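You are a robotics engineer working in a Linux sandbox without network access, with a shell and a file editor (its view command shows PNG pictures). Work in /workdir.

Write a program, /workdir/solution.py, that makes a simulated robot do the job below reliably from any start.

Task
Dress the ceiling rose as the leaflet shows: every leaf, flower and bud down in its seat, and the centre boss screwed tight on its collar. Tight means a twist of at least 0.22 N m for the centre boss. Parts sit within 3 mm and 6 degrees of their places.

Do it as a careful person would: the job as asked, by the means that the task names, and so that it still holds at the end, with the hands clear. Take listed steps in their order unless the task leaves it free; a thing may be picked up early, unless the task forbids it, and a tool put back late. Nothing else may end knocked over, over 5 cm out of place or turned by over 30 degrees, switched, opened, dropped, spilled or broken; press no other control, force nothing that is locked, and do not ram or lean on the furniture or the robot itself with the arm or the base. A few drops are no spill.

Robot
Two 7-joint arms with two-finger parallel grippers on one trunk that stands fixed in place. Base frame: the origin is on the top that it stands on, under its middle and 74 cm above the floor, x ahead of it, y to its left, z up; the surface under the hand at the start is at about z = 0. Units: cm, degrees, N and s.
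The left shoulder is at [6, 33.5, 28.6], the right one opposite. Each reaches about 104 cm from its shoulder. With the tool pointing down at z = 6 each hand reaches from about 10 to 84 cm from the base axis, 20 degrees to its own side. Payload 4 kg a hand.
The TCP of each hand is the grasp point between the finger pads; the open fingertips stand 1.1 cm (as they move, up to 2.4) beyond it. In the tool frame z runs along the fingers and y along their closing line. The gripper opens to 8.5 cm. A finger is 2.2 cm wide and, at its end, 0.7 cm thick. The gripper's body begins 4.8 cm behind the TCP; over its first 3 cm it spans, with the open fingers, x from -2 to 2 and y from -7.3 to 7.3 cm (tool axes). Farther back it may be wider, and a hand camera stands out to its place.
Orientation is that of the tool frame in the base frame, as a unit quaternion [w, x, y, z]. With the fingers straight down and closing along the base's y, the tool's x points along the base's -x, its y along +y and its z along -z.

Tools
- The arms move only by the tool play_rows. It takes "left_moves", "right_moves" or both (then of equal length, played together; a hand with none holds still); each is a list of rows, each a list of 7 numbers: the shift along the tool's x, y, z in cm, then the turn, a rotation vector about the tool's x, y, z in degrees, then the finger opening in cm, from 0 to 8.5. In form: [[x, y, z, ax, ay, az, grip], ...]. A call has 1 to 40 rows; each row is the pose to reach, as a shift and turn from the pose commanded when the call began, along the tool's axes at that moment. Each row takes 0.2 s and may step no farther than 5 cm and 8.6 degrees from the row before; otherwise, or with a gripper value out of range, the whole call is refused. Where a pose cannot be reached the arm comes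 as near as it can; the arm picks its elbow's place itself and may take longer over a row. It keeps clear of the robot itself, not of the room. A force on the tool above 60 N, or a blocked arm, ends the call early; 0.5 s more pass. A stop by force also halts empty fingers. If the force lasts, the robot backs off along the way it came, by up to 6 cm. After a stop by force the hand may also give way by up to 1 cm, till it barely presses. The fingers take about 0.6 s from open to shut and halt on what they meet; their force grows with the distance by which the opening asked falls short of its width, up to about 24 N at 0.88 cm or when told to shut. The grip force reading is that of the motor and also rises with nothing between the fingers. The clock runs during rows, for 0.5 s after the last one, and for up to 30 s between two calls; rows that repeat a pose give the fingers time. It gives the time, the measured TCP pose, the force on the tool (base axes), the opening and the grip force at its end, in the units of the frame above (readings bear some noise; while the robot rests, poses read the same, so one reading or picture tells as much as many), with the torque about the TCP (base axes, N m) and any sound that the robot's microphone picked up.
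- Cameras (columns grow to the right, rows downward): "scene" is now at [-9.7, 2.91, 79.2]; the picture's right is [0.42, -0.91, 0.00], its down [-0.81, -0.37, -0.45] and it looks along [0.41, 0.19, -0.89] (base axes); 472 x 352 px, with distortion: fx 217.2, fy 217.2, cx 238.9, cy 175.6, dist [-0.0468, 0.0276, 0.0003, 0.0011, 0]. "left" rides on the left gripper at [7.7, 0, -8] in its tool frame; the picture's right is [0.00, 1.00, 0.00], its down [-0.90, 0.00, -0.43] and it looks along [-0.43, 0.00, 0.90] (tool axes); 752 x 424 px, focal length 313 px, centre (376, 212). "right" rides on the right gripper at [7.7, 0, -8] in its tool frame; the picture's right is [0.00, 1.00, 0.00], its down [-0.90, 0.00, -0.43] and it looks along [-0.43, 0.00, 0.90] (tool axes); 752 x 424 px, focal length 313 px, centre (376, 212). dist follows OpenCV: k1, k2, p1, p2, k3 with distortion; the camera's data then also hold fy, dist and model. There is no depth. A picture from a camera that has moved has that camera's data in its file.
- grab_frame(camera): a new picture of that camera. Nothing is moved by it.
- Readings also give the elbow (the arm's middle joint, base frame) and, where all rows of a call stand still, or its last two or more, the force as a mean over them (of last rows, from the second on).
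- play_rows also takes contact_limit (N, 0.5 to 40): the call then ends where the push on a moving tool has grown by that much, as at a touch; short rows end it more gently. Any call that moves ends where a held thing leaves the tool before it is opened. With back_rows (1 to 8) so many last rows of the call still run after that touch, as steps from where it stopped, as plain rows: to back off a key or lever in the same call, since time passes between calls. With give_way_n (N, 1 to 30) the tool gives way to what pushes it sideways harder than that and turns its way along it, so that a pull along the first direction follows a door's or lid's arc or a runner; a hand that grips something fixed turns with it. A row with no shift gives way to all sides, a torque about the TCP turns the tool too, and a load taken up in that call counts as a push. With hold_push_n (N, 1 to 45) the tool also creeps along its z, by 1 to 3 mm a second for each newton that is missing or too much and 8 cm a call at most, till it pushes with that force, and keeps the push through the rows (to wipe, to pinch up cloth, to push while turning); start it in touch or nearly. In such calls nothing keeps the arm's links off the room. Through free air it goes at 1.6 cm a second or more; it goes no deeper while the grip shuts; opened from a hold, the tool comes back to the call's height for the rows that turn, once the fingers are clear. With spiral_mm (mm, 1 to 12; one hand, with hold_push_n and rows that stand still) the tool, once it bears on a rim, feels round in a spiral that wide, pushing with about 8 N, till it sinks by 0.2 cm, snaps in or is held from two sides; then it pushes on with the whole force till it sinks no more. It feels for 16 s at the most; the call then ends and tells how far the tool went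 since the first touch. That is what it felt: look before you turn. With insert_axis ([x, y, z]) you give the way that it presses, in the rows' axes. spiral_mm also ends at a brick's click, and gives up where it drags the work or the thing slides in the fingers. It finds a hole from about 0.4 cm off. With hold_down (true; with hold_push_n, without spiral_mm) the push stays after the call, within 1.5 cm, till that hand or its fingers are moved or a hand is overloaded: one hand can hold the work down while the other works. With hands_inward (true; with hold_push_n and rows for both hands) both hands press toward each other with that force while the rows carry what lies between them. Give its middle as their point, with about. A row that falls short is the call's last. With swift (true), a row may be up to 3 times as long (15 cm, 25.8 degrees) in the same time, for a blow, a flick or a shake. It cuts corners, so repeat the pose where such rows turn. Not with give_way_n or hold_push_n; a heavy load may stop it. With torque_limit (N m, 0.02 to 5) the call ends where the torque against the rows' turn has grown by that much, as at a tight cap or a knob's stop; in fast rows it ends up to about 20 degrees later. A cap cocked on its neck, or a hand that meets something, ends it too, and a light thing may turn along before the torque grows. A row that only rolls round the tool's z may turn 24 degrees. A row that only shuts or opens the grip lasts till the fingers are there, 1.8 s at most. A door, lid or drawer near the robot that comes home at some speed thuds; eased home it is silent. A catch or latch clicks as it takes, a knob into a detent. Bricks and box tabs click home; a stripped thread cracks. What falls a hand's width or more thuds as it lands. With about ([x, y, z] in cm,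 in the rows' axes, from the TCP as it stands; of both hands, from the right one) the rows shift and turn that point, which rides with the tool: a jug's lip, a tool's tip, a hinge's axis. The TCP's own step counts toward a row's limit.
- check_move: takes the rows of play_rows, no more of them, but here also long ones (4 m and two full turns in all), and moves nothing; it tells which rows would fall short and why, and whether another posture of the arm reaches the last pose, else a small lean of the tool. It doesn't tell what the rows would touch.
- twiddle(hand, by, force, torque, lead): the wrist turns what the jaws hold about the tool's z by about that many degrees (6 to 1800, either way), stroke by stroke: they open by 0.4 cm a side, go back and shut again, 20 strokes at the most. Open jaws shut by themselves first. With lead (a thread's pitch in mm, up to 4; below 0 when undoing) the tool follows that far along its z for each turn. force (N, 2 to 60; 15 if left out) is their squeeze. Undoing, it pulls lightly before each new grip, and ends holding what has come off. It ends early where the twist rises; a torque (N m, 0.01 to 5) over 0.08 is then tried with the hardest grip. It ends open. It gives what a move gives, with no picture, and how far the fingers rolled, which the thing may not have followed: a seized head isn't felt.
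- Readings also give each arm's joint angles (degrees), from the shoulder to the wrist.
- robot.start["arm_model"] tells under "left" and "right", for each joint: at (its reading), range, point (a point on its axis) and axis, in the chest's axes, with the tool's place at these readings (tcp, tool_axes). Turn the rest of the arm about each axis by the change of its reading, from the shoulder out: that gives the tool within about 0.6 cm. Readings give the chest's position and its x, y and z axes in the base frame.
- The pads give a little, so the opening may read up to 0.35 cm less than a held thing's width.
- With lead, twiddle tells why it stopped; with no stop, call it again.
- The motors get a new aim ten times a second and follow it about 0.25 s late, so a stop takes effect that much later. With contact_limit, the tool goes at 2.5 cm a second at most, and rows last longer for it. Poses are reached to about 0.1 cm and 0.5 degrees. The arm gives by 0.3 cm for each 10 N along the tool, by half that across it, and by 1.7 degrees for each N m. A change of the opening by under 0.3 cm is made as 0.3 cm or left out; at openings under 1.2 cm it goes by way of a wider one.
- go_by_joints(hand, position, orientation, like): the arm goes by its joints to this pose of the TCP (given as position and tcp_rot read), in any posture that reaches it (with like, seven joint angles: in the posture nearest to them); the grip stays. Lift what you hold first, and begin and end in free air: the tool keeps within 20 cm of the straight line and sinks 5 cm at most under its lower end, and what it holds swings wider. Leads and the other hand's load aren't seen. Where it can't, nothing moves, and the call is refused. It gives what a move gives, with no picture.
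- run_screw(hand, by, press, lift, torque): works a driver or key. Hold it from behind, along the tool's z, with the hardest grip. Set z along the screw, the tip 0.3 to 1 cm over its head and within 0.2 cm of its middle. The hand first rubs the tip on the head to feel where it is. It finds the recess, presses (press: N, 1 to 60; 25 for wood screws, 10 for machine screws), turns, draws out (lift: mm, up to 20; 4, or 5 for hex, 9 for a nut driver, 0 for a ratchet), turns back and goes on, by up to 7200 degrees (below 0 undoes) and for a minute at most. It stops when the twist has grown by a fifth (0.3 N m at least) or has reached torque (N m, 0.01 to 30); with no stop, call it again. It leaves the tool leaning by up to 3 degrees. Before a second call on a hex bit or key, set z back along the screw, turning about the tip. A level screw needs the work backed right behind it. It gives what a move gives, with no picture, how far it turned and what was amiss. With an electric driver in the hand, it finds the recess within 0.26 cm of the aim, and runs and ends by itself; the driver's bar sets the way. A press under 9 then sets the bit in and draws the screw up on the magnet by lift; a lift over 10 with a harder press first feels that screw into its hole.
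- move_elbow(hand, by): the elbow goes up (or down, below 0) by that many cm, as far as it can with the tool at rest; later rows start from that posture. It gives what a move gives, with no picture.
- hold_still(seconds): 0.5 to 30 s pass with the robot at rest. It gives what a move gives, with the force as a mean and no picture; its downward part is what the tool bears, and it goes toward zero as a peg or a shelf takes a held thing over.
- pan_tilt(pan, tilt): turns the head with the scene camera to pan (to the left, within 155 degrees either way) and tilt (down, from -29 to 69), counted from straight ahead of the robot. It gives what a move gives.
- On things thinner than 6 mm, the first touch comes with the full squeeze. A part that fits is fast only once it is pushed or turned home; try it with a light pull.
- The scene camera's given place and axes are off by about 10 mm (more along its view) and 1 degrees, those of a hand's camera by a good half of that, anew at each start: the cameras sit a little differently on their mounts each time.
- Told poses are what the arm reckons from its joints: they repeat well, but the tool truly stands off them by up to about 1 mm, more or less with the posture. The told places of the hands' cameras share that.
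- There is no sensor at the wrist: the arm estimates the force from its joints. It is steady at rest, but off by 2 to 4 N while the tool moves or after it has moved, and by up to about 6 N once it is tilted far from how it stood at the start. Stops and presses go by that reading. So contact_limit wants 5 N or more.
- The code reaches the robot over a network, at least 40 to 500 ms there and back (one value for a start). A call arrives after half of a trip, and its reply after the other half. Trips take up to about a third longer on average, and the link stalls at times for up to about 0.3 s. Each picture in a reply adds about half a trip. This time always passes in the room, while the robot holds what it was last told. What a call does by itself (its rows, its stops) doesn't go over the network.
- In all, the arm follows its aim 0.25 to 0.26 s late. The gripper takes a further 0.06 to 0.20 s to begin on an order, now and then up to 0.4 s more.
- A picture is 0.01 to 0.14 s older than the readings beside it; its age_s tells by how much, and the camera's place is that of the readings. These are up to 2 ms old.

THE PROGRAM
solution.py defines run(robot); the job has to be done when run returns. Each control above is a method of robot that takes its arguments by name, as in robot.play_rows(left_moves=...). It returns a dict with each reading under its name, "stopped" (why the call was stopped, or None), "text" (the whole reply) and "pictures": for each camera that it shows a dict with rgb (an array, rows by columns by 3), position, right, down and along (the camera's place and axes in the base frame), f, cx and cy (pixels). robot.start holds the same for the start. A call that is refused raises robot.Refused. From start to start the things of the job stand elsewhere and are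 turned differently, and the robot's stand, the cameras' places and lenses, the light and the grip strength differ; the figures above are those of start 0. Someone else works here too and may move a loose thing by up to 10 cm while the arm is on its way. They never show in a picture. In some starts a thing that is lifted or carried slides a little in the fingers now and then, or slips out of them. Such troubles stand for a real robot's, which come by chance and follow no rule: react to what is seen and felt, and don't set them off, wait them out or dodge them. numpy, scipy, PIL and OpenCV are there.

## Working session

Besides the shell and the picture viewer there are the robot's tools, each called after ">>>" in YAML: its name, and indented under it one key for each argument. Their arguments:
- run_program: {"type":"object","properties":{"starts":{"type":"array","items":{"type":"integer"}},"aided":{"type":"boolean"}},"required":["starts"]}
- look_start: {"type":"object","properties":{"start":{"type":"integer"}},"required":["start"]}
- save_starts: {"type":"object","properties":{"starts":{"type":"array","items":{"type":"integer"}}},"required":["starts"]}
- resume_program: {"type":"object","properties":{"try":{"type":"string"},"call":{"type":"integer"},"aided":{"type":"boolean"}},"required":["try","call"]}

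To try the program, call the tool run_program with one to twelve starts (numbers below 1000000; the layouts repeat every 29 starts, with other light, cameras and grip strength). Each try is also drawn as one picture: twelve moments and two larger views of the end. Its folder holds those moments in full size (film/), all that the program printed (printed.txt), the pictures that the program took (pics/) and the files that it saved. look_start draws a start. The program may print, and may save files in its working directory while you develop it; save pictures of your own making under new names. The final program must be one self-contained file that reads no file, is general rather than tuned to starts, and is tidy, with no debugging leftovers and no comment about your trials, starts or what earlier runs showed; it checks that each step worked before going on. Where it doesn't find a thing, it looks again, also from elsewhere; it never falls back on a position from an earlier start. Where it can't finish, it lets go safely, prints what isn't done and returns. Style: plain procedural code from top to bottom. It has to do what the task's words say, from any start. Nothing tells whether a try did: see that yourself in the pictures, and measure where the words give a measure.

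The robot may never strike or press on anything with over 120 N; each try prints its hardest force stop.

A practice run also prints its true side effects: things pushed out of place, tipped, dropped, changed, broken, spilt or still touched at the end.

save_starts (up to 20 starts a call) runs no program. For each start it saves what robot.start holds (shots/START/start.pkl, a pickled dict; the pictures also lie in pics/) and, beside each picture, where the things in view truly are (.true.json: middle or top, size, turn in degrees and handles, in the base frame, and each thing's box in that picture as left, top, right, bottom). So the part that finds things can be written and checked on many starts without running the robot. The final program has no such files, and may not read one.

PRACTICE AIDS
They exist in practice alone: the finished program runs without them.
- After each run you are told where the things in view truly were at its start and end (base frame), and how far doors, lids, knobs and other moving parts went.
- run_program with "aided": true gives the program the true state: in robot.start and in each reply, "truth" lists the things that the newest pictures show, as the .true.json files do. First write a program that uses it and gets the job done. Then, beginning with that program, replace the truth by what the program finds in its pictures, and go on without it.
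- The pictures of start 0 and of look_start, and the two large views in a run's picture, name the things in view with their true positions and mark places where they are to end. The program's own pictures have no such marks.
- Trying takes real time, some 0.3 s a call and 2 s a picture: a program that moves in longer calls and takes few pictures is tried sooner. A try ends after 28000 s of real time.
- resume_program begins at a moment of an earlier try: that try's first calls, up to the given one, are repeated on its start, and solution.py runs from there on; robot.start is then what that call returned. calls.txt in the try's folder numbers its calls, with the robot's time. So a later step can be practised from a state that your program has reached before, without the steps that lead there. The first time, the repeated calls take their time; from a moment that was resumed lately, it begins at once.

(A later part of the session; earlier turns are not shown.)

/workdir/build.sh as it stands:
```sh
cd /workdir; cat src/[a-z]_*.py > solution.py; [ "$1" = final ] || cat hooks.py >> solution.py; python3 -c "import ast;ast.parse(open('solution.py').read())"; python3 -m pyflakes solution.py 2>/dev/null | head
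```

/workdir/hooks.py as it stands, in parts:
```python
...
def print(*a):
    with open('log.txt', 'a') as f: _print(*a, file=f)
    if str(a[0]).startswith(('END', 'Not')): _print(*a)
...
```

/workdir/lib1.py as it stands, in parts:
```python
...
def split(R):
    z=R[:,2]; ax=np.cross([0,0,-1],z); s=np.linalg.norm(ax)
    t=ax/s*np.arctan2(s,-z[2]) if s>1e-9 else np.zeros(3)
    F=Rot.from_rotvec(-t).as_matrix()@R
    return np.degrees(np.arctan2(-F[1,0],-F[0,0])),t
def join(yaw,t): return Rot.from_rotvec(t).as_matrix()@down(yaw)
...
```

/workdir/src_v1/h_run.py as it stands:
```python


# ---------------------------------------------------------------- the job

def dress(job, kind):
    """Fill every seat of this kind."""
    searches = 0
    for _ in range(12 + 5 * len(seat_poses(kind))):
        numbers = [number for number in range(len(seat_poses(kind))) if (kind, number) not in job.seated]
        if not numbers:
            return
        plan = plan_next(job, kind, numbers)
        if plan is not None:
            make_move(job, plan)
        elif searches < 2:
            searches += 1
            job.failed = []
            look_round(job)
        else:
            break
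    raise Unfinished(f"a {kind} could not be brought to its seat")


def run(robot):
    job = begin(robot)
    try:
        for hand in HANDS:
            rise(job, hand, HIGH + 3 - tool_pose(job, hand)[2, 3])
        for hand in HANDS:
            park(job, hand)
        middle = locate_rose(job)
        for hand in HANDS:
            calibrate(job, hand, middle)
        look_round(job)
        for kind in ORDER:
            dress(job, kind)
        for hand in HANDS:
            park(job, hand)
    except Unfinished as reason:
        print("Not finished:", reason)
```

```bash
cd /workdir; cat src/e_world.py src/f_plan.py
```

```text
# ---------------------------------------------------------------- looking round

def obstacles(job, hand, without=None):
    """Posts (x, y, radius, top) on everything that this arm has to keep clear of."""
    parts = [part for part in job.loose + list(job.seated.values()) if part is not without]
    rose = [rose_posts(job.rose[hand])] if hand in job.rose else []
    return np.concatenate([robot_posts(hand), job.wall, job.fixtures, *rose, *map(part_posts, parts)])


def grab(job, hand):
    picture = job.robot.grab_frame(camera=hand)["pictures"][hand]
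    return make_shot(picture, job.mount[hand], balls_at(tool_pose(job, hand), finger_balls(opening(job, hand))))


def locate_rose(job):
    """The rose's middle, roughly, from the head's camera."""
    for pan, tilt in ((0, 62), (35, 60), (-35, 60), (0, 45), (70, 55), (-70, 55)):
        call(job, "pan_tilt", pan=pan, tilt=tilt)
        shot = make_shot(job.robot.grab_frame(camera="scene")["pictures"]["scene"], np.eye(4), [])
        middle = find_disc(shot, (35, 0), 55)
        if middle is not None:
            call(job, "pan_tilt", pan=0, tilt=62)
            return middle
    raise Unfinished("the rose was not found")


def calibrate(job, hand, middle):
    """Find the rose exactly and learn how this hand's camera sits, by circling over the rose."""
    use(job, hand)
    outward = bearing(middle - SHOULDER[hand][:2])
    shots, marks = [], []
    for spin, side, z in ((0, 0, HIGH), (0, 0, 18), (70, 0, 14), (150, 0, 14), (75, 4, 10), (0, 0, 14),
                          (-70, 0, 14), (-150, 0, 14), (-75, 4, 10)):
        goal = shift(*middle, z) @ tool_down(outward + 180 + spin) @ shift(-side)
        if not travel(job, hand, goal):
            continue
        shot = grab(job, hand)
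        disc = find_disc(shot, middle, 8)
        if disc is None:
            continue
        if not shots:
            middle = disc
        rose, seen = fit_rose(shot, find_rims(shot, disc), (1, 1, 1.5, 2, 2, 3), (1.0, 0.5, 0.25, 0.1, 0.1))
        shots.append(shot)
        marks.append(seen)
    if len(shots) < 3:
        raise Unfinished(f"the {hand} hand's camera could not be brought over the rose")
    job.mount[hand], job.rose[hand] = fit_mount(shots, marks, flat(rose, 0))


def survey(job, hand, targets):
    """Pictures from high up until each target on the table has been seen twice, as far as it can be."""
    use(job, hand)
    set_grip(job, hand, OPEN)
    posts, middle = obstacles(job, hand), job.rose[hand][:2, 3]
    tall = posts[posts[:, 3] > 8]
    views = []
    for x, y, yaw in job.random.uniform((-30, -48, -180), (12, 48, 180), (400, 3)):
        pose = shift(middle[0] + x, middle[1] + y, HIGH) @ tool_down(yaw, -8)
        joints = posture(hand, pose)
        if joints is not None and clearance(arm_balls(hand, pose, joints, hand_balls(OPEN)), posts) > 4:
            views.append((pose, joints, sees(job, pose, targets, tall)))
    wanted, shots = np.full(len(targets), 1.0), []
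    while views:
        now = joint_angles(job, hand)
        gains = [wanted[seen].sum() * (1 - np.abs(joints - now).max() / 600) for _, joints, seen in views]
        if max(gains) < max(7, 0.01 * len(targets)):
            break
        pose, _, seen = views.pop(int(np.argmax(gains)))
        if travel(job, hand, pose):
            shots.append(grab(job, hand))
            wanted[seen] = np.where(wanted[seen] == 1, 0.25, 0)
    return shots


def sees(job, tool, targets, tall):
    """Which targets the camera shows well, beyond the fingers and the tall things, from this pose of the tool."""
    camera = tool @ job.camera
    local, sight = apply(np.linalg.inv(camera), targets), camera[:3, 3] - targets
    seen = (np.abs(local[:, 0]) < 1.05 * local[:, 2]) & (np.abs(local[:, 1] + 0.22 * local[:, 2]) < 0.36 * local[:, 2])
    seen &= np.hypot(sight[:, 0], sight[:, 1]) < 0.9 * sight[:, 2]
    for share in (0.1, 0.25, 0.4, 0.55, 0.7):
        seen[seen] = np.maximum(*spacing(level(targets + share * sight, 1)[seen], tall)).min(1, initial=1) > 0
    return seen


def table_targets(job, hand):
    """Spots on this hand's side of the table where parts may lie."""
    spots = floor_grid((0, 0), 57, 3, 0).reshape(-1, 3)
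    spots = spots[(spots[:, 0] > -36) & (spots[:, 0] < 31)] + job.rose[hand][:3, 3]
    return spots[spots[:, 1] * np.sign(SHOULDER[hand][1]) > -6]


def shows(job, shot, place):
    """Whether the picture shows this place on the open table, with room round it and nothing tall in the way."""
    x, y, _ = between(job.rose["left"], place)[:3, 3]
    if not (-41 < x < 36 and abs(y) < 62) or max(abs(x), abs(y)) < PLATE_HALF:
        return False
    spot = place[:3, 3] + [0, 0, 1]
    sight = spot + np.outer(np.linspace(0, 0.7, 20), shot.pose[:3, 3] - spot)
    standing = np.r_[job.fixtures, robot_posts("left")[:6], robot_posts("right")[5:6]]
    return (apart(shot.pose, place) < 1.3 * shot.pose[2, 3] and clearance(level(sight, 0), standing) > 0
            and in_view(shot, project(shot, spot + level(ring(0.8, 6), 0))).all())


def empty_seats(job):
    """The seats that are still to be filled, in the leaflet's order."""
    return [(kind, number) for kind in ORDER for number in range(len(seat_poses(kind))) if (kind, number) not in job.seated]


def missing(job):
    """The kinds of part of which fewer are known to lie about than there are empty seats."""
    wanted, known = [kind for kind, _ in empty_seats(job)], [part.kind for part in job.loose]
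    return [kind for kind in ORDER if known.count(kind) < wanted.count(kind)]


def forget(job, part):
    job.loose = [other for other in job.loose if other is not part]


def update_parts(job, shots, fitted=None):
    """Bring the list of parts on the table in line with these pictures, but for one that has just been fitted."""
    def on_table(shot, place):
        return shows(job, shot, place)
    known = []
    for part in job.loose:
        views = [shot for shot in shots if part is not fitted and on_table(shot, part.place)
                 and contrast(shot, part.place, part.points)[1] > 0.9]
        again = new_part(part.kind, part.place, part.turns)
        if views:
            fit_part(views, again, (0.7, 0.4, 0.2))
        if not views or again.score > 0.4:
            known.append(again if again.score > 0.8 else part)
    job.loose = find_parts(shots, on_table, known)
    job.loose = find_strays(shots, on_table, job.loose, missing(job), 0)


def look_about(job, hand, place):
    """Look at the table round this place from higher up, after a part has turned out not to be there."""
    update_parts(job, survey(job, hand, floor_grid(place[:2, 3], 12, 3, 0).reshape(-1, 3)))


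def look_all_over(job):
    return [shot for hand in HANDS for shot in survey(job, hand, table_targets(job, hand))]


def look_round(job):
    """Learn where the leaflet, the decor and the loose parts are."""
    shots = look_all_over(job)
    grid = floor_grid(job.rose["left"][:2, 3], 64, 0.5, 0)
    white = least_white(shots, grid)
    leaflet = find_leaflet(white, grid)
    if leaflet is None:
        raise Unfinished("the leaflet was not found")
    white[np.abs(grid[..., 0] - job.rose["left"][0, 3]) > 42] = 0
    job.fixtures = np.r_[leaflet_posts(leaflet), decor_posts(white, grid)]
    update_parts(job, shots)


def rose_in(job, hand, shot):
    """The rose as this picture shows it, which takes out the arm's own small errors at this posture."""
    rose, marks = fit_rose(shot, job.rose[hand], (0.3, 0.3, 0.3, 0.5, 0.5, 0.5), (0.5, 0.25, 0.1, 0.1))
    return rose if len(marks[0]) > 25 else job.rose[hand]


def seat_miss(shot, rose, seat):
    """How far the picture shows the part to be from its place in this seat; NaN if the seat is out of view."""
    place = rose @ seat_poses(seat[0])[seat[1]]
    part = new_part(seat[0], place)
    if contrast(shot, place, part.points)[1] < 0.9:
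        return np.nan
    fit_part([shot], part, (0.5, 0.25, 0.15))
    askew = abs(between(place, part.place)[1, 0]) * LEAF_LENGTH / 2
    return apart(place, part.place) + askew if part.score > 0.6 else np.inf


def look_at_rose(job):
    """Check which seats are filled, and find the parts that lie on the rose out of any seat."""
    hand = hand_at_work(job)
    shots = survey(job, hand, apply(job.rose[hand], level(ring(12, 60), FLOOR)))
    views = [(shot, rose_in(job, hand, shot)) for shot in shots]
    for seat in [*job.seated, *empty_seats(job)]:
        if seat[0] != "boss" and (seat[0] != "collar" or ("boss", 0) not in job.seated):
            miss = np.fmin.reduce([np.nan] + [seat_miss(shot, rose, seat) for shot, rose in views])
            if miss < 0.27:
                job.seated[seat] = new_part(seat[0], job.rose[hand] @ seat_poses(seat[0])[seat[1]])
            elif miss > 0.45:
                job.seated.pop(seat, None)
    for shot, rose in views:
        disc = np.zeros_like(shot.free)
        cv2.fillConvexPoly(disc, project(shot, apply(rose, level(ring(ROSE_RADIUS - 0.2, 60), FLOOR))).astype(np.int32), 1)
        for part in job.seated.values():
            hull = outline(shot, rose @ between(job.rose[hand], part.place), part.points)
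            cv2.fillConvexPoly(disc, (hull[2] + 2 * hull[1]).round().astype(np.int32), 0)
        shot.free &= disc
    job.loose = [part for part in job.loose if not on_rose(part)]
    job.loose = find_strays(shots, lambda shot, place: True, job.loose, missing(job), FLOOR + 0.2)


def begin(robot):
    start = robot.start
    job = SimpleNamespace(robot=robot, reading=start, grip=dict.fromkeys(HANDS, OPEN), parked=set(), rose={},
                          mount=dict.fromkeys(HANDS, np.eye(4)), wall=np.zeros((0, 4)), fixtures=np.zeros((0, 4)),
                          loose=[], seated={}, held=None, failed=[], random=np.random.default_rng(0))
    job.camera = between(tool_pose(job, "left"), make_shot(start["pictures"]["left"], np.eye(4), []).told)
    return job


# ---------------------------------------------------------------- choosing a grasp

def pinch(width, x, z, gap, spin, pitch):
    """A hold: the pads on the spot (x, 0, z) of a part's place, the fingertips' lower corner at the height gap."""
    slope = np.radians(pitch)
    aside = 0.7 * np.clip(pitch / 40, -1, 1) if z < 1.2 else 0
    depth = (z - gap - (1.1 - abs(aside)) * abs(np.sin(slope))) / np.cos(slope)
    tool = shift(x, 0, z) @ tool_down(spin, pitch) @ shift(-aside, 0, depth - fingertip(width))
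    return SimpleNamespace(tool=tool, width=width, pitch=pitch)


def seating_holds(kind):
    pitches = (0,) if kind == "boss" else (0, -8, 8, -16, 16)
    return [pinch(WIDTH[kind], *PINCH[kind], spin, pitch) for pitch in pitches for spin in ((0, 180) if kind == "leaf" else (0,))]


def across(part):
    """The width of a toppled part along the y of its place."""
    return LEAF_LENGTH if part.kind == "leaf" else WIDTH[part.kind]


def tipping_holds(part):
    """Holds on a toppled part that still clear the table once it has been given a quarter turn back."""
    size = np.array([HEIGHT[part.kind], WIDTH[part.kind]])[::1 if part.turns == 1 else -1]
    holds = []
    for pitch in (32, 26, 38):
        corner = 0.25 + 1.1 * np.array([np.cos(np.radians(pitch)), np.sin(np.radians(pitch))])
        x, z = np.maximum(corner, size / 2 - 0.85)
        tool = shift(x - size[0] / 2, 0, z) @ tool_down(180, pitch) @ shift(z=-fingertip(across(part)))
        holds.append(SimpleNamespace(tool=tool, width=across(part), pitch=pitch))
    return holds


def fetching_holds(part):
    """Every hold that will do to move the part to another place on the table."""
    x, z, _ = PINCH[part.kind]
    if part.turns:
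        x, _, z = apply(part.rest, (0, 0, z))
        ways = [(across(part), x, z, max(0.3, z - 1.35), spin) for spin in (0, 180)]
    elif part.kind == "leaf":
        ways = [(WIDTH["leaf"], x, z, 0.3, spin) for spin in (0, 180, 14, -14, 166, -166)]
        ways += [(LEAF_LENGTH, 0, z, 0.3, spin) for spin in (90, -90)]
    else:
        ways = [(WIDTH[part.kind], x, z, z - 0.55, 0)]
    return [pinch(*way, pitch) for pitch in (0, -10, 10, -20, 20, -30, 30, -38, 38, -46, 45, -55) for way in ways]


def spins_of(part):
    """The turns about the vertical that leave the part as it is."""
    return range(0, 360, 15) if is_round(part) else [0]


def ease(job, hand, tool, balls, posts):
    """How well the arm gets to this pose from above: below 0 not at all, at best 3."""
    above = shift(z=4.5) @ tool
    if not (in_reach(hand, tool) and in_reach(hand, above)):
        return -1
    postures = posture(hand, tool), posture(hand, above)
    if any(joints is None for joints in postures) or np.ptp(postures, axis=0).max() > 45:
        return -1
    if any(who == hand and apart(pose, tool) < 2 and np.linalg.norm(six_of(between(pose, tool))[3:]) < 20 for who, pose in job.failed):
        return -1
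    arm = arm_balls(hand, tool, postures[0], balls)
    small, large = arm[arm[:, 3] <= 1], arm[arm[:, 3] > 1]
    near = posts[np.hypot(*(posts[:, :2] - tool[:2, 3]).T) - posts[:, 2] < 12]
    room = min(clearance(small, near[near[:, 3] > (small[:, 2] - small[:, 3]).min() - 0.1]), clearance(large, posts) - 0.4,
               (large[:, 2] - large[:, 3]).min() - 0.4)
    span = np.linalg.norm(wrist_from_shoulder(hand, tool))
    margins = np.minimum([room - 0.1, min((JOINT_LIMIT - np.abs(postures)).min() / 6, (72.6 - span) / 2.5)], 2)
    return margins.min() + margins.sum() / 4 if margins.min() > 0 else -1


def easiest(job, hand, place, spins, hold, spare, posts):
    """The ease and the best turn of this place, for the hold with the fingers open by so much to spare."""
    balls = np.r_[hand_balls(min(OPEN, hold.width + spare)), finger_balls(hold.width)]
    best = -1, None
    for turned in (place @ turn(z=spin) for spin in spins):
        score = ease(job, hand, turned @ hold.tool, balls, posts)
        if score > 0:
            score += 0.3 - np.abs(posture(hand, turned @ hold.tool) - joint_angles(job, hand)).max() / 1200
            best = max(best, (score, turned), key=lambda option: option[0])
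    return best


def best_pick(job, hand, part, hold, posts):
    score, place = easiest(job, hand, part.place, spins_of(part), hold, 1.3, posts)
    return SimpleNamespace(score=score, hand=hand, part=part, place=place, hold=hold, turns=part.turns, seat=None)


def ways_to_seat(job, kind, numbers):
    """For each hand and hold, the easiest of these seats to put a part in; the best ways first."""
    ways, spins = [], spins_of(new_part(kind, np.eye(4)))
    for hand in HANDS:
        posts = obstacles(job, hand)
        for hold in seating_holds(kind):
            options = [(*easiest(job, hand, job.rose[hand] @ seat_poses(kind)[number], spins, hold, 0.8, posts), number)
                       for number in numbers]
            score, goal, number = max(options, key=lambda option: option[0])
            if score > 0:
                ways.append(SimpleNamespace(score=score, hand=hand, hold=hold, goal=goal, seat=(kind, number)))
    return sorted(ways, key=lambda way: abs(way.hold.pitch) / 12 - way.score)


def plan_direct(job, parts, ways):
    """The easiest move that takes one of these parts straight to a seat, or None."""
    best = None
    for part in parts:
        posts = {hand: obstacles(job, hand, part) for hand in HANDS}
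        for way in [] if part.turns else ways:
            extra = 0.6 * (way.hand not in job.parked) - abs(way.hold.pitch) / 12
            if best is not None and min(way.score, 1.6) + 0.2 * (way.score + 3.3) + extra < best.score + 0.1:
                continue
            plan = best_pick(job, way.hand, part, way.hold, posts[way.hand])
            if plan.score > 0:
                plan.score = min(way.score, plan.score, 1.6) + 0.2 * (way.score + plan.score) + extra
                plan.goal, plan.seat = way.goal, way.seat
                best = plan if best is None or plan.score > best.score else best
    return best


def free_spots(job, part):
    """Places on the table to set the part down at, the roomiest and nearest first."""
    posts = np.r_[obstacles(job, "left", part), robot_posts("right")[5:6]]
    middle = job.rose["left"][:3, 3]
    spots = floor_grid(middle, 48, 4, 0).reshape(-1, 3)
    spots = spots[np.abs(spots[:, 0] - middle[0]) < 25]
    room = (spacing(level(spots, 0), posts)[0] - 0.4 * posts[:, 3].clip(0, 15)).min(1)
    distance = np.linalg.norm(spots - part.place[:3, 3], axis=1) + np.linalg.norm(spots - middle, axis=1)
    return [shift(*spots[index]) for index in np.argsort(distance / 25 - np.minimum(room, 6)) if room[index] > 3.3]


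def put_downs(job, hand, part, place, turns, hold, posts):
    """The ways to set the part down in this hold, spot by spot, those first that turn the joints least."""
    tool = resting(part.kind, turns) @ between(part.rest, hold.tool)
    balls, picked = hand_balls(min(OPEN, hold.width + 1.3)), posture(hand, place @ hold.tool)
    for spot in free_spots(job, part):
        goals = [(goal, posture(hand, goal @ tool)) for goal in (spot @ turn(z=spin) for spin in range(0, 360, 30))]
        swings = [(np.abs((joints - picked) * [1, 1, 1, 1, 1.5, 1, 0.3]).max(), goal) for goal, joints in goals if joints is not None]
        for swing, goal in sorted(swings, key=lambda option: option[0]):
            if ease(job, hand, goal @ tool, balls, posts) > 1.2:
                yield new_part(part.kind, goal, turns)


def plan_by_table(job, part, holds, turns, good):
    """A move that leaves the part elsewhere on the table, resting as asked, where good(part) holds; or None."""
    posts = {hand: obstacles(job, hand, part) for hand in HANDS}
    picks = [best_pick(job, hand, part, hold, posts[hand]) for hand in HANDS for hold in holds]
    picks = sorted((pick for pick in picks if pick.score > 0), key=lambda pick: abs(pick.hold.pitch) / 30 - pick.score)
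    judged = []
    for plan in picks[:3] + picks[3::4][:3]:
        for there in put_downs(job, plan.hand, part, plan.place, turns, plan.hold, posts[plan.hand]):
            key = (*there.place[:2, 3].round(), is_round(there) or round(bearing(there.place[:, 0])))
            if key not in judged and good(there, posts):
                plan.goal, plan.turns = there.place, turns
                return plan
            judged.append(key)
    return None


def plan_next(job, kind, numbers):
    """The next move for this kind of part: to a seat if that can be done, else to a better place on the table."""
    def handy(part, posts):
        hold = (tipping_holds(part) if part.turns else seating_holds(part.kind))[0]
        return any(best_pick(job, hand, part, hold, posts[hand]).score > 2 for hand in HANDS)

    def ready(part, posts):
        if part.turns:
            return handy(part, posts)
        return any(best_pick(job, way.hand, part, way.hold, posts[way.hand]).score > 1.2 for way in ways[:4])
    for part in filter(on_rose, job.loose):
        plan = plan_by_table(job, part, fetching_holds(part), part.turns, handy)
        if plan is not None:
            return plan
    parts, ways = [part for part in job.loose if part.kind == kind and not on_rose(part)], ways_to_seat(job, kind, numbers)
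    plan = plan_direct(job, parts, ways)
    if plan is not None and plan.score > 0.6:
        return plan
    for part in parts if ways else []:
        holds = tipping_holds(part) if part.turns else fetching_holds(part)
        by_table = plan_by_table(job, part, holds, max(0, part.turns - 1), ready)
        if by_table is not None and (plan is None or by_table.score > 1.5):
            return by_table
    for part in parts if ways else []:
        plan = plan or plan_by_table(job, part, fetching_holds(part), part.turns, handy)
    return plan
```

```bash
cd /workdir; cat src/g_work.py src/h_run.py; cat lg.py; cat t3.py; cat dev.py
```

```text
# ---------------------------------------------------------------- picking up and putting down

def look_from(job, hand, tool):
    """A pose over this one from which the camera looks as nearly straight down on the spot as the room allows."""
    back = 4.5 * max(0, 1 - (180 - lean(tool)) / 30)
    posts, there = obstacles(job, hand), posture(hand, tool, joint_angles(job, hand))
    for pose in (shift(z=3.2) @ tool @ shift(-back, 0, -3.5), shift(z=7) @ tool):
        joints = posture(hand, pose, joint_angles(job, hand))
        if joints is not None and there is not None and np.abs(joints - there).max() < 45:
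            if clearance(arm_balls(hand, pose, joints, hand_balls(opening(job, hand))), posts) > 1.5:
                return pose
    return shift(z=4.5) @ tool


def rise(job, hand, by):
    return slide(job, hand, shift(z=by) @ tool_pose(job, hand), pace=1.5)


def still_there(shot, part):
    again = SimpleNamespace(**vars(part))
    fit_part([shot], again, (0.7, 0.4, 0.2))
    return again.score > 0.4 and apart(again.place, part.place) < 0.5


def search_near(job, hand, place, kind):
    """Look for a part of this kind that was last known to be about this place."""
    look_about(job, hand, place)
    if kind in missing(job):
        look_at_rose(job)


def take_aim(job, plan):
    """Look at the part closely. Gives it and the place to grip it by, or None if the plan no longer suits it."""
    hand, hold = plan.hand, plan.hold
    if not travel(job, hand, look_from(job, hand, plan.place @ hold.tool)):
        job.failed.append((hand, plan.place @ hold.tool))
        return None
    shot = grab(job, hand)
    part = recognise([shot], plan.part)
    forget(job, plan.part)
    if part.score < 0.5 or apart(part.place, plan.place) > 1.5:
        search_near(job, hand, plan.place, part.kind)
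        return None
    job.loose.append(part)
    update_parts(job, [shot], part)
    if part.turns != plan.part.turns or not (is_round(part) or between(plan.place, part.place)[0, 0] > 0.8):
        return None
    place = shift(*part.place[:3, 3]) @ turn(z=bearing(plan.place[:, 0])) if is_round(part) else part.place
    _, place = easiest(job, hand, place, (0, -6, 6, -12, 12) if is_round(part) else [0], hold, 1.3, obstacles(job, hand, part))
    return None if place is None else (part, place)


def pick_up(job, plan):
    """Grip the part and lift it. True if it is in the fingers."""
    hand, hold = plan.hand, plan.hold
    use(job, hand)
    set_grip(job, hand, hold.width + 1.3)
    aim = take_aim(job, plan)
    if aim is None:
        return False
    part, place = aim
    tool = place @ hold.tool
    if not home_in(job, hand, shift(z=4) @ tool):
        job.failed.append((hand, tool))
        return False
    forget(job, part)
    if not still_there(grab(job, hand), part):
        search_near(job, hand, place, part.kind)
        return False
    arrived = slide(job, hand, tool, pace=0.6, contact_limit=9)
    in_tool = between(tool_pose(job, hand), place)
    if arrived:
        set_grip(job, hand, 0)
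    if not arrived or abs(opening(job, hand) - hold.width) > 0.5:
        job.failed.append((hand, tool))
        set_grip(job, hand, hold.width + 1.3)
        rise(job, hand, 5)
        search_near(job, hand, place, part.kind)
        return False
    in_tool[1, 3] = np.linalg.inv(hold.tool)[1, 3]
    pose, later = in_tool @ part.rest, new_part(part.kind, place, plan.turns)
    job.held = SimpleNamespace(hand=hand, width=hold.width, pose=pose, balls=balls_at(pose @ np.linalg.inv(later.rest), part_balls(later)))
    rise(job, hand, 4.2)
    return True


def let_go(job, spare):
    hand, width = job.held.hand, opening(job, job.held.hand)
    job.held = None
    set_grip(job, hand, width + spare)
    rise(job, hand, 4.5)


def lower(job, tool, beyond):
    """Lower the held part till it touches, to so far under this pose at most. Gives how high over the pose it stays."""
    hand = job.held.hand
    slide(job, hand, shift(z=-beyond) @ tool, pace=0.1, contact_limit=5)
    return tool_pose(job, hand)[2, 3] - tool[2, 3]


def put_on_table(job, part):
    """Set the held part down so that it is this part. True if it has been let go there."""
    hand = job.held.hand
    tool = part.place @ part.rest @ np.linalg.inv(job.held.pose)
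    if not (travel(job, hand, shift(z=4.2) @ tool) and slide(job, hand, shift(z=1.2) @ tool, contact_limit=9)
            and lower(job, tool, 0.8) < 1):
        job.failed.append((hand, tool))
        return False
    let_go(job, 1.3)
    job.loose.append(part)
    return True


def feel_into_seat(job, tool):
    """Lower the held part to this pose; if it stays high, feel round for the seat. True if it went in."""
    hand = job.held.hand
    if lower(job, tool, 0.4) < 0.12:
        return True
    play(job, hand, np.zeros((3, 6)), hold_push_n=6, spiral_mm=5, insert_axis=(-tool[2, :3]).tolist())
    return "two sides" in (job.reading["stopped"] or "") and tool_pose(job, hand)[2, 3] < tool[2, 3] + 0.42


def catch_thread(job, tool):
    """Press the boss on the stud and turn it, round about this pose, till a light pull no longer lifts it."""
    hand = job.held.hand
    for nudge in [(0, 0), *ring(0.13, 6)[[0, 3, 1, 4, 2, 5]], *ring(0.27, 9)]:
        target = shift(*nudge) @ tool
        if not home_in(job, hand, shift(z=1.4) @ target):
            return False
        lower(job, target, 0)
        play(job, hand, [(0, 0, 0, 0, 0, angle) for angle in (0, 0, 10, 20, 30, 40, 50, 50)], hold_push_n=6)
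        pressed = tool_pose(job, hand)
        slide(job, hand, shift(z=0.7) @ pressed, pace=0.1, contact_limit=8)
        if tool_pose(job, hand)[2, 3] < pressed[2, 3] + 0.3:
            slide(job, hand, shift(z=-0.3) @ pressed, pace=0.1, contact_limit=5)
            return True
    return False


def screw_tight(job):
    """Turn the boss down till the twist rises, and try that twist once more. If it jams early, take it off again."""
    hand, turned, stops = job.held.hand, 0, 0
    for _ in range(6):
        call(job, "twiddle", hand=hand, by=200 if stops else 1500, force=15, torque=TWIST, lead=0.5 if stops else PITCH)
        turned += job.reading["fingers rolled"]
        stops = stops + 1 if "torque" in (job.reading["stopped"] or "") else 0
        if stops == 2:
            break
    if stops == 2 and turned > 900:
        return True
    for _ in range(4):
        call(job, "twiddle", hand=hand, by=-1800, force=30, lead=-PITCH)
        if opening(job, hand) < job.held.width + 0.2:
            return False
    let_go(job, 0.3)
    raise Unfinished("the boss went neither tight nor off again")


def true_hold(job, shot):
    """A leaf may turn between the pads: take its direction from the picture."""
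    pose = tool_pose(job, job.held.hand) @ job.held.pose
    leaf = new_part("leaf", pose)
    fit_part([shot], leaf, (0.4, 0.25, 0.15))
    askew, pads = bearing(between(pose, leaf.place)[:, 0]), PINCH["leaf"][0]
    if leaf.misfit < 0.07 and abs(askew) > 1.2:
        job.held.pose = job.held.pose @ shift(pads) @ turn(z=askew) @ shift(-pads)


def put_in_seat(job, plan):
    """Put the held part in its seat, let go of it and look at it. False if it is still held."""
    hand, kind = plan.hand, plan.seat[0]
    above = shift(z={"collar": 2.6, "boss": 1.4}.get(kind, 0.85))
    tool = plan.goal @ np.linalg.inv(job.held.pose)
    if not (travel(job, hand, shift(z=0.5) @ above @ tool) and home_in(job, hand, shift(z=0.5) @ above @ tool)):
        job.failed.append((hand, tool))
        return False
    shot = grab(job, hand)
    if kind == "leaf":
        true_hold(job, shot)
    goal = flat(rose_in(job, hand, shot) @ between(job.rose[hand], plan.goal), plan.goal[2, 3])
    tool = goal @ np.linalg.inv(job.held.pose)
    if not home_in(job, hand, above @ tool):
        job.failed.append((hand, tool))
        return False
    if not (catch_thread(job, tool) and screw_tight(job) if kind == "boss" else feel_into_seat(job, tool)):
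        return False
    let_go(job, 0.8)
    job.seated[plan.seat] = new_part(kind, plan.goal)
    if kind != "boss":
        travel(job, hand, look_from(job, hand, tool))
        shot = grab(job, hand)
        if not seat_miss(shot, rose_in(job, hand, shot), plan.seat) < 0.27:
            rise(job, hand, 2)
            del job.seated[plan.seat]
            look_at_rose(job)
    return True


def put_back(job, plan):
    """Set the held part down on a free spot of the table, resting as it did before."""
    rise(job, plan.hand, 2)
    ways = put_downs(job, plan.hand, plan.part, plan.place, plan.part.turns, plan.hold, obstacles(job, plan.hand))
    if not any(put_on_table(job, there) for _, there in zip(range(12), ways)):
        raise Unfinished(f"no place was found to set a {plan.part.kind} down")


def make_move(job, plan):
    try:
        if not pick_up(job, plan):
            return
        if not (put_in_seat(job, plan) if plan.seat else put_on_table(job, new_part(plan.part.kind, plan.goal, plan.turns))):
            put_back(job, plan)
    except Dropped:
        job.held = None
        place = tool_pose(job, plan.hand)
        rise(job, plan.hand, 6)
        search_near(job, plan.hand, place, plan.part.kind)


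# ---------------------------------------------------------------- the job

def get_ready(job):
    for hand in HANDS:
        rise(job, hand, HIGH + 3 - tool_pose(job, hand)[2, 3])
    for hand in HANDS:
        park(job, hand)
    middle = locate_rose(job)
    job.wall = wall_posts(middle)
    for hand in HANDS:
        calibrate(job, hand, middle)
    look_round(job)


def dress(job):
    """Fill the seats in the leaflet's order, till a look at the whole rose shows none empty."""
    searches = 0
    for _ in range(90):
        if not empty_seats(job):
            look_at_rose(job)
        if not empty_seats(job):
            return
        kind = empty_seats(job)[0][0]
        plan = plan_next(job, kind, [number for other, number in empty_seats(job) if other == kind])
        if plan is not None:
            make_move(job, plan)
        elif searches < 4:
            searches += 1
            job.failed = []
            update_parts(job, look_all_over(job))
            look_at_rose(job)
        else:
            break
    raise Unfinished(f"a {kind} could not be brought to its seat")


def stand_clear(job):
    """Set down what is still held, on whatever is under it, and take both hands away."""
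    held, job.held = job.held, None
    if held is not None:
        pose = tool_pose(job, held.hand)
        slide(job, held.hand, shift(z=-pose[2, 3]) @ pose, pace=0.3, contact_limit=6)
        set_grip(job, held.hand, held.width + 1.3)
        rise(job, held.hand, 6)
    for hand in HANDS:
        if hand not in job.parked and not travel(job, hand, park_pose(hand)):
            print(f"The {hand} arm could not be taken to the side.")


def run(robot):
    job = begin(robot)
    try:
        get_ready(job)
        dress(job)
    except (Unfinished, robot.Refused) as reason:
        print(f"Not finished: {reason}. Still empty:", ", ".join(f"{kind} {number + 1}" for kind, number in empty_seats(job)))
    stand_clear(job)
import sys,glob,re
for f in sorted(g for a in sys.argv[1:] for g in glob.glob('/workdir/runs/'+a+'*/log.txt')):
    print('=====',f.split('/')[-2]); blocks=re.split(r'\n(?=MOVE|END|ROUND|Not|FINAL)',open(f).read()); n=0
    for b in blocks:
        L=[l for l in b.strip().split('\n') if not l.startswith(('   via','left [','right [')) and 'None {.stops so far'.replace('.',chr(39)) not in l]
        if not L: continue
        sk=[float(l.split()[1]) for l in L if l.startswith('   sink')]
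        ok=L[0].startswith('MOVE') and len(sk)==1 and (sk[0]<0.2 or 'boss' in L[0]) and all(l.startswith(('   sink','   sits True','   hand True')) or 'twiddle' in l for l in L[1:]) and not re.search('tilt[1-9]',b)
        if ok and 'twiddle' in b: print('  boss',sk,re.findall(r"rolled': ([\d.]+)",b),[l for l in L if 'sits' in l]); continue
        if ok: n+=1; continue
        out=[]
        for l in L:
            l=l.strip().replace('; the commanded pose is now the measured one {}','').replace('the twist at the wrist rose to the torque asked for','TQ')
            if l.startswith('sink') and out and out[-1].startswith('sink'): out[-1]+=' '+l.split()[1]
            else: out.append(' '.join(l.split()[:2]) if l.startswith('sink') else l[:150])
        print(' | '.join(out)[:900])
    print('clean moves',n)
from dev import *
for R in RUNS[int(sys.argv[1]):int(sys.argv[2])]:
    job=pickle.load(open('v/job_'+R+'.pkl','rb')); print(R,job.rose['left'][:2,3].round()); T=time.time()
    for kind in ORDER:
        for _ in range(14):
            seats=[n for n in range(len(seat_poses(kind))) if (kind,n) not in job.seated]
            if not seats: break
            t=time.time(); p=plan_next(job,kind,seats)
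            if p is None: print('NO PLAN',kind,seats,[q.place[:2,3] for q in job.loose if q.kind==kind]); break
            if p.seat is None or p.hold.pitch or p.score<1.5: print(kind,p.hand[0],p.place[:2,3].round(),'p%d w%.0f'%(p.hold.pitch,p.hold.width),'#%d'%p.seat[1] if p.seat else p.goal[:2,3].round(),round(p.score,1),'%.0fs'%(time.time()-t),end='; ')
            job.loose=[q for q in job.loose if q is not p.part]; q=new_part(kind,p.goal,p.rest); job.parked={HANDS[p.hand=='left']}
            if p.seat: job.seated[p.seat]=q
            else: job.loose.append(q)
    print(round(time.time()-T))
import pickle,glob,time,sys,os
exec(''.join(open(f).read() for f in sorted(glob.glob('/workdir/src/[a-z]_*.py'))))
np.set_printoptions(precision=3,suppress=True,linewidth=200)
def pose_from(l,h):
    return tool_pose(SimpleNamespace(reading=l),h)
def load_shot(f,mount=np.eye(4)):
    d=pickle.load(open(f,'rb')); h=d.get('hand','left')
    if isinstance(d['pic']['rgb'],bytes): d['pic']['rgb']=cv2.imdecode(np.frombuffer(d['pic']['rgb'],'u1'),1)
    if h=='scene': s=make_shot(d['pic'],np.eye(4),[])
    else:
        T=pose_from(d['last'],h)
        s=make_shot(d['pic'],mount,balls_at(T,finger_balls(d['last'][h+'_width']))); s.tool=T; s.width=d['last'][h+'_width']
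    s.rgb=d['pic']['rgb']; s.truth=d.get('truth'); s.hand=h; s.name=f; s.last=d['last']
    return s
def canvas(s,k=2):
    im=np.ascontiguousarray(s.rgb[:,:,::-1]).copy(); im[s.free==0]//=2; im[s.free==0,0]+=50
    return cv2.resize(im,None,fx=k,fy=k,interpolation=cv2.INTER_CUBIC)
def dots(im,px,col,k=2,r=1):
    for q in px: cv2.circle(im,tuple(int(round(v*16)) for v in np.clip((q+.5)*k-.5,-1e4,1e4)),r*16,col,-1,cv2.LINE_AA,4)
def poly(im,px,col,k=2,closed=True):
    cv2.polylines(im,[np.round(np.clip((px+.5)*k-.5,-1e4,1e4)*16).astype('i4')],closed,col,1,cv2.LINE_AA,4)
def tile(ims,cols,out='/workdir/v/a.png'):
    ims=list(ims)
    while len(ims)%cols: ims.append(ims[0]*0)
    cv2.imwrite(out,np.vstack([np.hstack(ims[i:i+cols]) for i in range(0,len(ims),cols)]))
def load_run(R,idx=None):
    F=sorted(glob.glob(R+'/p[0-9][0-9][0-9].pkl'))
    M={};Ro={}
    for f in F[:60]:
        d=pickle.load(open(f,'rb'))
        if d.get('rose') is not None: M[d['hand']]=d['mount']; Ro[d['hand']]=d['rose']
    out=[]
    for i,f in enumerate(F):
        if idx is not None and i not in idx: continue
        d=pickle.load(open(f,'rb')); s=load_shot(f,M.get(d['hand'],np.eye(4))); s.rose=Ro.get(d['hand']); s.cal=d.get('rose') is None; s.i=i; s.call=d['call']; out.append(s)
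    return out
def label(im,t): cv2.putText(im,str(t),(5,20),0,0.6,(0,255,0),2); return im
def plain(s,k=0.6): return label(cv2.resize(np.ascontiguousarray(s.rgb[::-1,::-1,::-1]),(int(752*k),int(424*k)),interpolation=cv2.INTER_AREA),os.path.basename(s.name)[:-4])
RUNS=['012_start15','012_start19','013_start0','013_start7','013_start20','013_start23','013_start26']
def survey_shots(R): return [s for s in load_run('runs/'+R) if s.hand!='scene' and not s.cal and s.pose[2,3]>38]
def truth_of(shots):
    T={}
    for s in shots:
        for t in s.truth or []: T[tuple(t['centre'])]=t
    return list(T.values())
def load_any(R,i):
    f=glob.glob('runs/'+R+'*')[0]+'/p%03d.pkl'%i; d=pickle.load(open(f,'rb')); s=load_shot(f,d['mount'] if d['mount'] is not None else np.eye(4))
    for k in ('rose','why','held','plan','loose','seated','fixtures','call'): setattr(s,k,d.get(k))
    s.i=i; return s
def crop(s,centre,half=4.5,n=300,lines=(),marks=(),gamma=0.7,img=None):
    c=project(s,np.array(centre,float)); kk=n/(2*half*pixels_per_cm(s,shift(*centre)))
    M=np.array([[kk,0,n/2-kk*c[0]],[0,kk,n/2-kk*c[1]]]); im=(255*(s.rgb[:,:,::-1]/255)**gamma).astype('u1') if img is None else cv2.cvtColor(img,8)
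    im=cv2.warpAffine(im,M,(n,n),flags=cv2.INTER_CUBIC)
    for o,col in zip(lines,((0,255,0),(0,0,255),(255,0,0))): poly(im,o*kk+M[:,2],col,1)
    for m in marks: dots(im,m*kk+M[:,2],(0,0,255),1,1)
    cv2.putText(im,str(s.i),(3,14),0,0.5,(0,255,0),1); return im
```

View /workdir/start0/pics/000_scene.png

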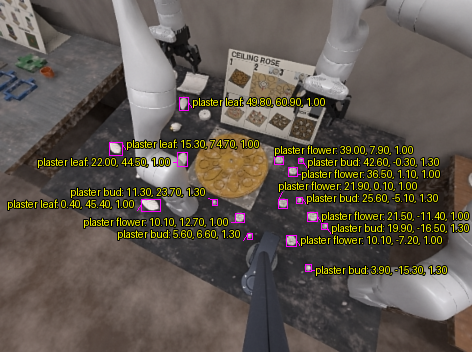

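```bash
cd /workdir; cat > lg.py <<'E'
import sys,glob,re
for f in sorted(g for a in sys.argv[1:] for g in glob.glob('/workdir/runs/'+a+'*/log.txt')):
    print('=====',f.split('/')[-2]); blocks=re.split(r'\n(?=MOVE|END|ROUND|Not|FINAL|   AT ROSE)',open(f).read()); n=0; sp=0
    for b in blocks:
        L=[l for l in b.strip().split('\n') if not l.startswith(('   via','left [','right [')) and "None {'stops so far" not in l]
        if not L: continue
        if L[0].startswith('MOVE') and all(l.startswith(('   sink','   sits True','   felt True','   caught True')) or 'twiddle' in l for l in L[1:]) and not re.search('tilt[1-9]',b) and len(L)>1:
            sk=[float(l.split()[1]) for l in L if l.startswith('   sink')]
            if 'boss' in L[0] and 'twiddle' in b: print('  boss',sk,re.findall(r"rolled': ([\d.]+)",b)); continue
            if 'sits True' in b: n+=1; sp+=sk[0]>=0.12; continue
        out=[]
        for l in L:
            l=l.strip().replace('; the commanded pose is now the measured one {}','').replace('the twist at the wrist rose to the torque asked for','TQ')
            if l.startswith('sink') and out and out[-1].startswith('sink'): out[-1]+=' '+l.split()[1]
            else: out.append(' '.join(l.split()[:2]) if l.startswith('sink') else l[:170])
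        print(' | '.join(out)[:800])
    print('clean moves',n,'spirals',sp)
E
sh build.sh
```

```text
(no output)
```

>>> run_program:
  starts: [19,15]
  aided: true

```text
start 19: the program ran to its end; ended at 1776 s after 1042 calls; force stops 0; side effects: none; picture: runs/019_start19/film.png
truly, at the start (base frame, cm): plaster leaf middle [31.3, 26.1, 1.0], turned 125.0 degrees; plaster flower middle [14.8, -25.4, 1.0], turned 144.0 degrees; plaster bud middle [48.1, -37.9, 1.3], turned -63.0 degrees; plaster leaf middle [25.6, 8.9, 1.0], turned -152.0 degrees; plaster flower middle [51.0, -51.4, 1.0], turned -1.0 degrees; plaster leaf middle [35.9, 6.3, 1.0], turned 24.0 degrees; plaster flower middle [28.4, -67.1, 1.0], turned -15.0 degrees; plaster bud middle [35.7, -40.8, 1.3], turned 141.0 degrees; plaster leaf middle [5.3, -16.5, 1.0], turned -104.0 degrees; plaster flower middle [30.4, -45.2, 1.0], turned -96.0 degrees; plaster bud middle [37.4, -55.3, 1.3], turned -118.0 degrees; plaster leaf middle [37.7, 17.1, 1.0], turned 163.0 degrees; plaster flower middle [54.3, -59.9, 1.0], turned 70.0 degrees; plaster bud middle [35.2, -51.3, 1.3], turned -119.0 degrees; plaster leaf middle [53.8, 17.3, 1.0], turned -111.0 degrees; plaster bud middle [30.4, -37.8, 1.3], turned -172.0 degrees
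truly, at the end (base frame, cm): plaster leaf middle [41.8, -24.4, 3.6], turned -30.0 degrees; plaster flower middle [28.5, -29.5, 3.6], turned -65.0 degrees; plaster bud middle [30.7, -25.5, 3.9], turned -109.0 degrees; plaster leaf middle [33.9, -11.1, 3.6], turned 90.0 degrees; plaster flower middle [39.4, -29.5, 3.6], turned 109.0 degrees; plaster bud middle [40.5, -20.0, 3.9], turned 13.0 degrees; plaster leaf middle [33.9, -29.0, 3.6], turned -90.0 degrees; plaster flower middle [28.6, -10.5, 3.6], turned 119.0 degrees; plaster bud middle [37.3, -14.5, 3.9], turned -131.0 degrees; plaster leaf middle [26.2, -24.5, 3.6], turned -150.0 degrees; plaster flower middle [39.6, -10.5, 3.6], turned -86.0 degrees; plaster bud middle [30.9, -14.5, 3.9], turned -82.0 degrees; plaster leaf middle [41.8, -15.4, 3.6], turned 30.0 degrees; plaster flower middle [45.0, -19.9, 3.6], turned 131.0 degrees; plaster bud middle [37.2, -25.6, 3.9], turned -116.0 degrees; plaster leaf middle [26.2, -15.4, 3.6], turned 150.0 degrees
END 1037 124 1776.2 seated 20 cpu 46

start 15: the program ran to its end; ended at 3605 s after 2056 calls; force stops 0; side effects: none; picture: runs/019_start15/film.png
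truly, at the start (base frame, cm): plaster leaf middle [15.0, 36.6, 1.0], turned -101.0 degrees; plaster flower middle [26.9, -9.0, 1.0], turned 17.0 degrees; plaster bud middle [35.4, -4.2, 1.3], turned -86.0 degrees; plaster leaf middle [-5.4, 20.9, 1.0], turned 85.0 degrees; plaster flower middle [24.4, -19.8, 1.0], turned 77.0 degrees; plaster bud middle [-1.9, 11.0, 1.3], turned 126.0 degrees; plaster leaf middle [29.3, 42.0, 1.0], turned -131.0 degrees; plaster flower middle [18.8, -15.6, 1.0], turned -174.0 degrees; plaster bud middle [44.2, -16.6, 1.3], turned -147.0 degrees; plaster flower middle [36.5, 1.2, 1.0], turned 110.0 degrees; plaster bud middle [6.9, -7.5, 1.3], turned -71.0 degrees; plaster leaf middle [0.9, 64.8, 1.0], turned 84.0 degrees; plaster flower middle [0.3, -18.9, 1.0], turned -180.0 degrees; plaster leaf middle [-6.7, 39.7, 1.0], turned -32.0 degrees; plaster flower middle [17.1, -3.4, 1.0], turned 89.0 degrees; plaster bud middle [27.7, -4.2, 1.3], turned 19.0 degrees
truly, at the end (base frame, cm): plaster leaf middle [11.3, 10.5, 3.6], turned -151.0 degrees; plaster flower middle [26.9, -9.0, 1.0], turned 17.0 degrees; plaster bud middle [22.3, 20.5, 3.9], turned -92.0 degrees; plaster leaf middle [26.8, 42.9, 1.8], turned -144.0 degrees; plaster flower middle [24.4, -19.8, 1.0], turned 77.0 degrees; plaster bud middle [12.5, 14.9, 3.9], turned -50.0 degrees; plaster leaf middle [19.0, 6.0, 3.6], turned -90.0 degrees; plaster flower middle [18.8, -15.6, 1.0], turned -174.0 degrees; plaster bud middle [15.8, 9.4, 3.9], turned -98.0 degrees; plaster leaf middle [26.7, 19.4, 3.6], turned 30.0 degrees; plaster flower middle [36.5, 1.2, 1.0], turned 110.0 degrees; plaster bud middle [22.2, 9.4, 3.9], turned -98.0 degrees; plaster leaf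 middle [26.8, 10.5, 3.6], turned -30.0 degrees; plaster flower middle [0.3, -18.9, 1.0], turned -180.0 degrees; plaster bud middle [15.8, 20.5, 3.9], turned -152.0 degrees; plaster leaf middle [11.2, 19.4, 3.6], turned 150.0 degrees
Not finished: a leaf could not be brought to its seat. Still empty: leaf 2, flower 1, flower 2, flower 3, flower 4, flower 5, flower 6
END 2055 215 3604.6 seated 13 cpu 86
```

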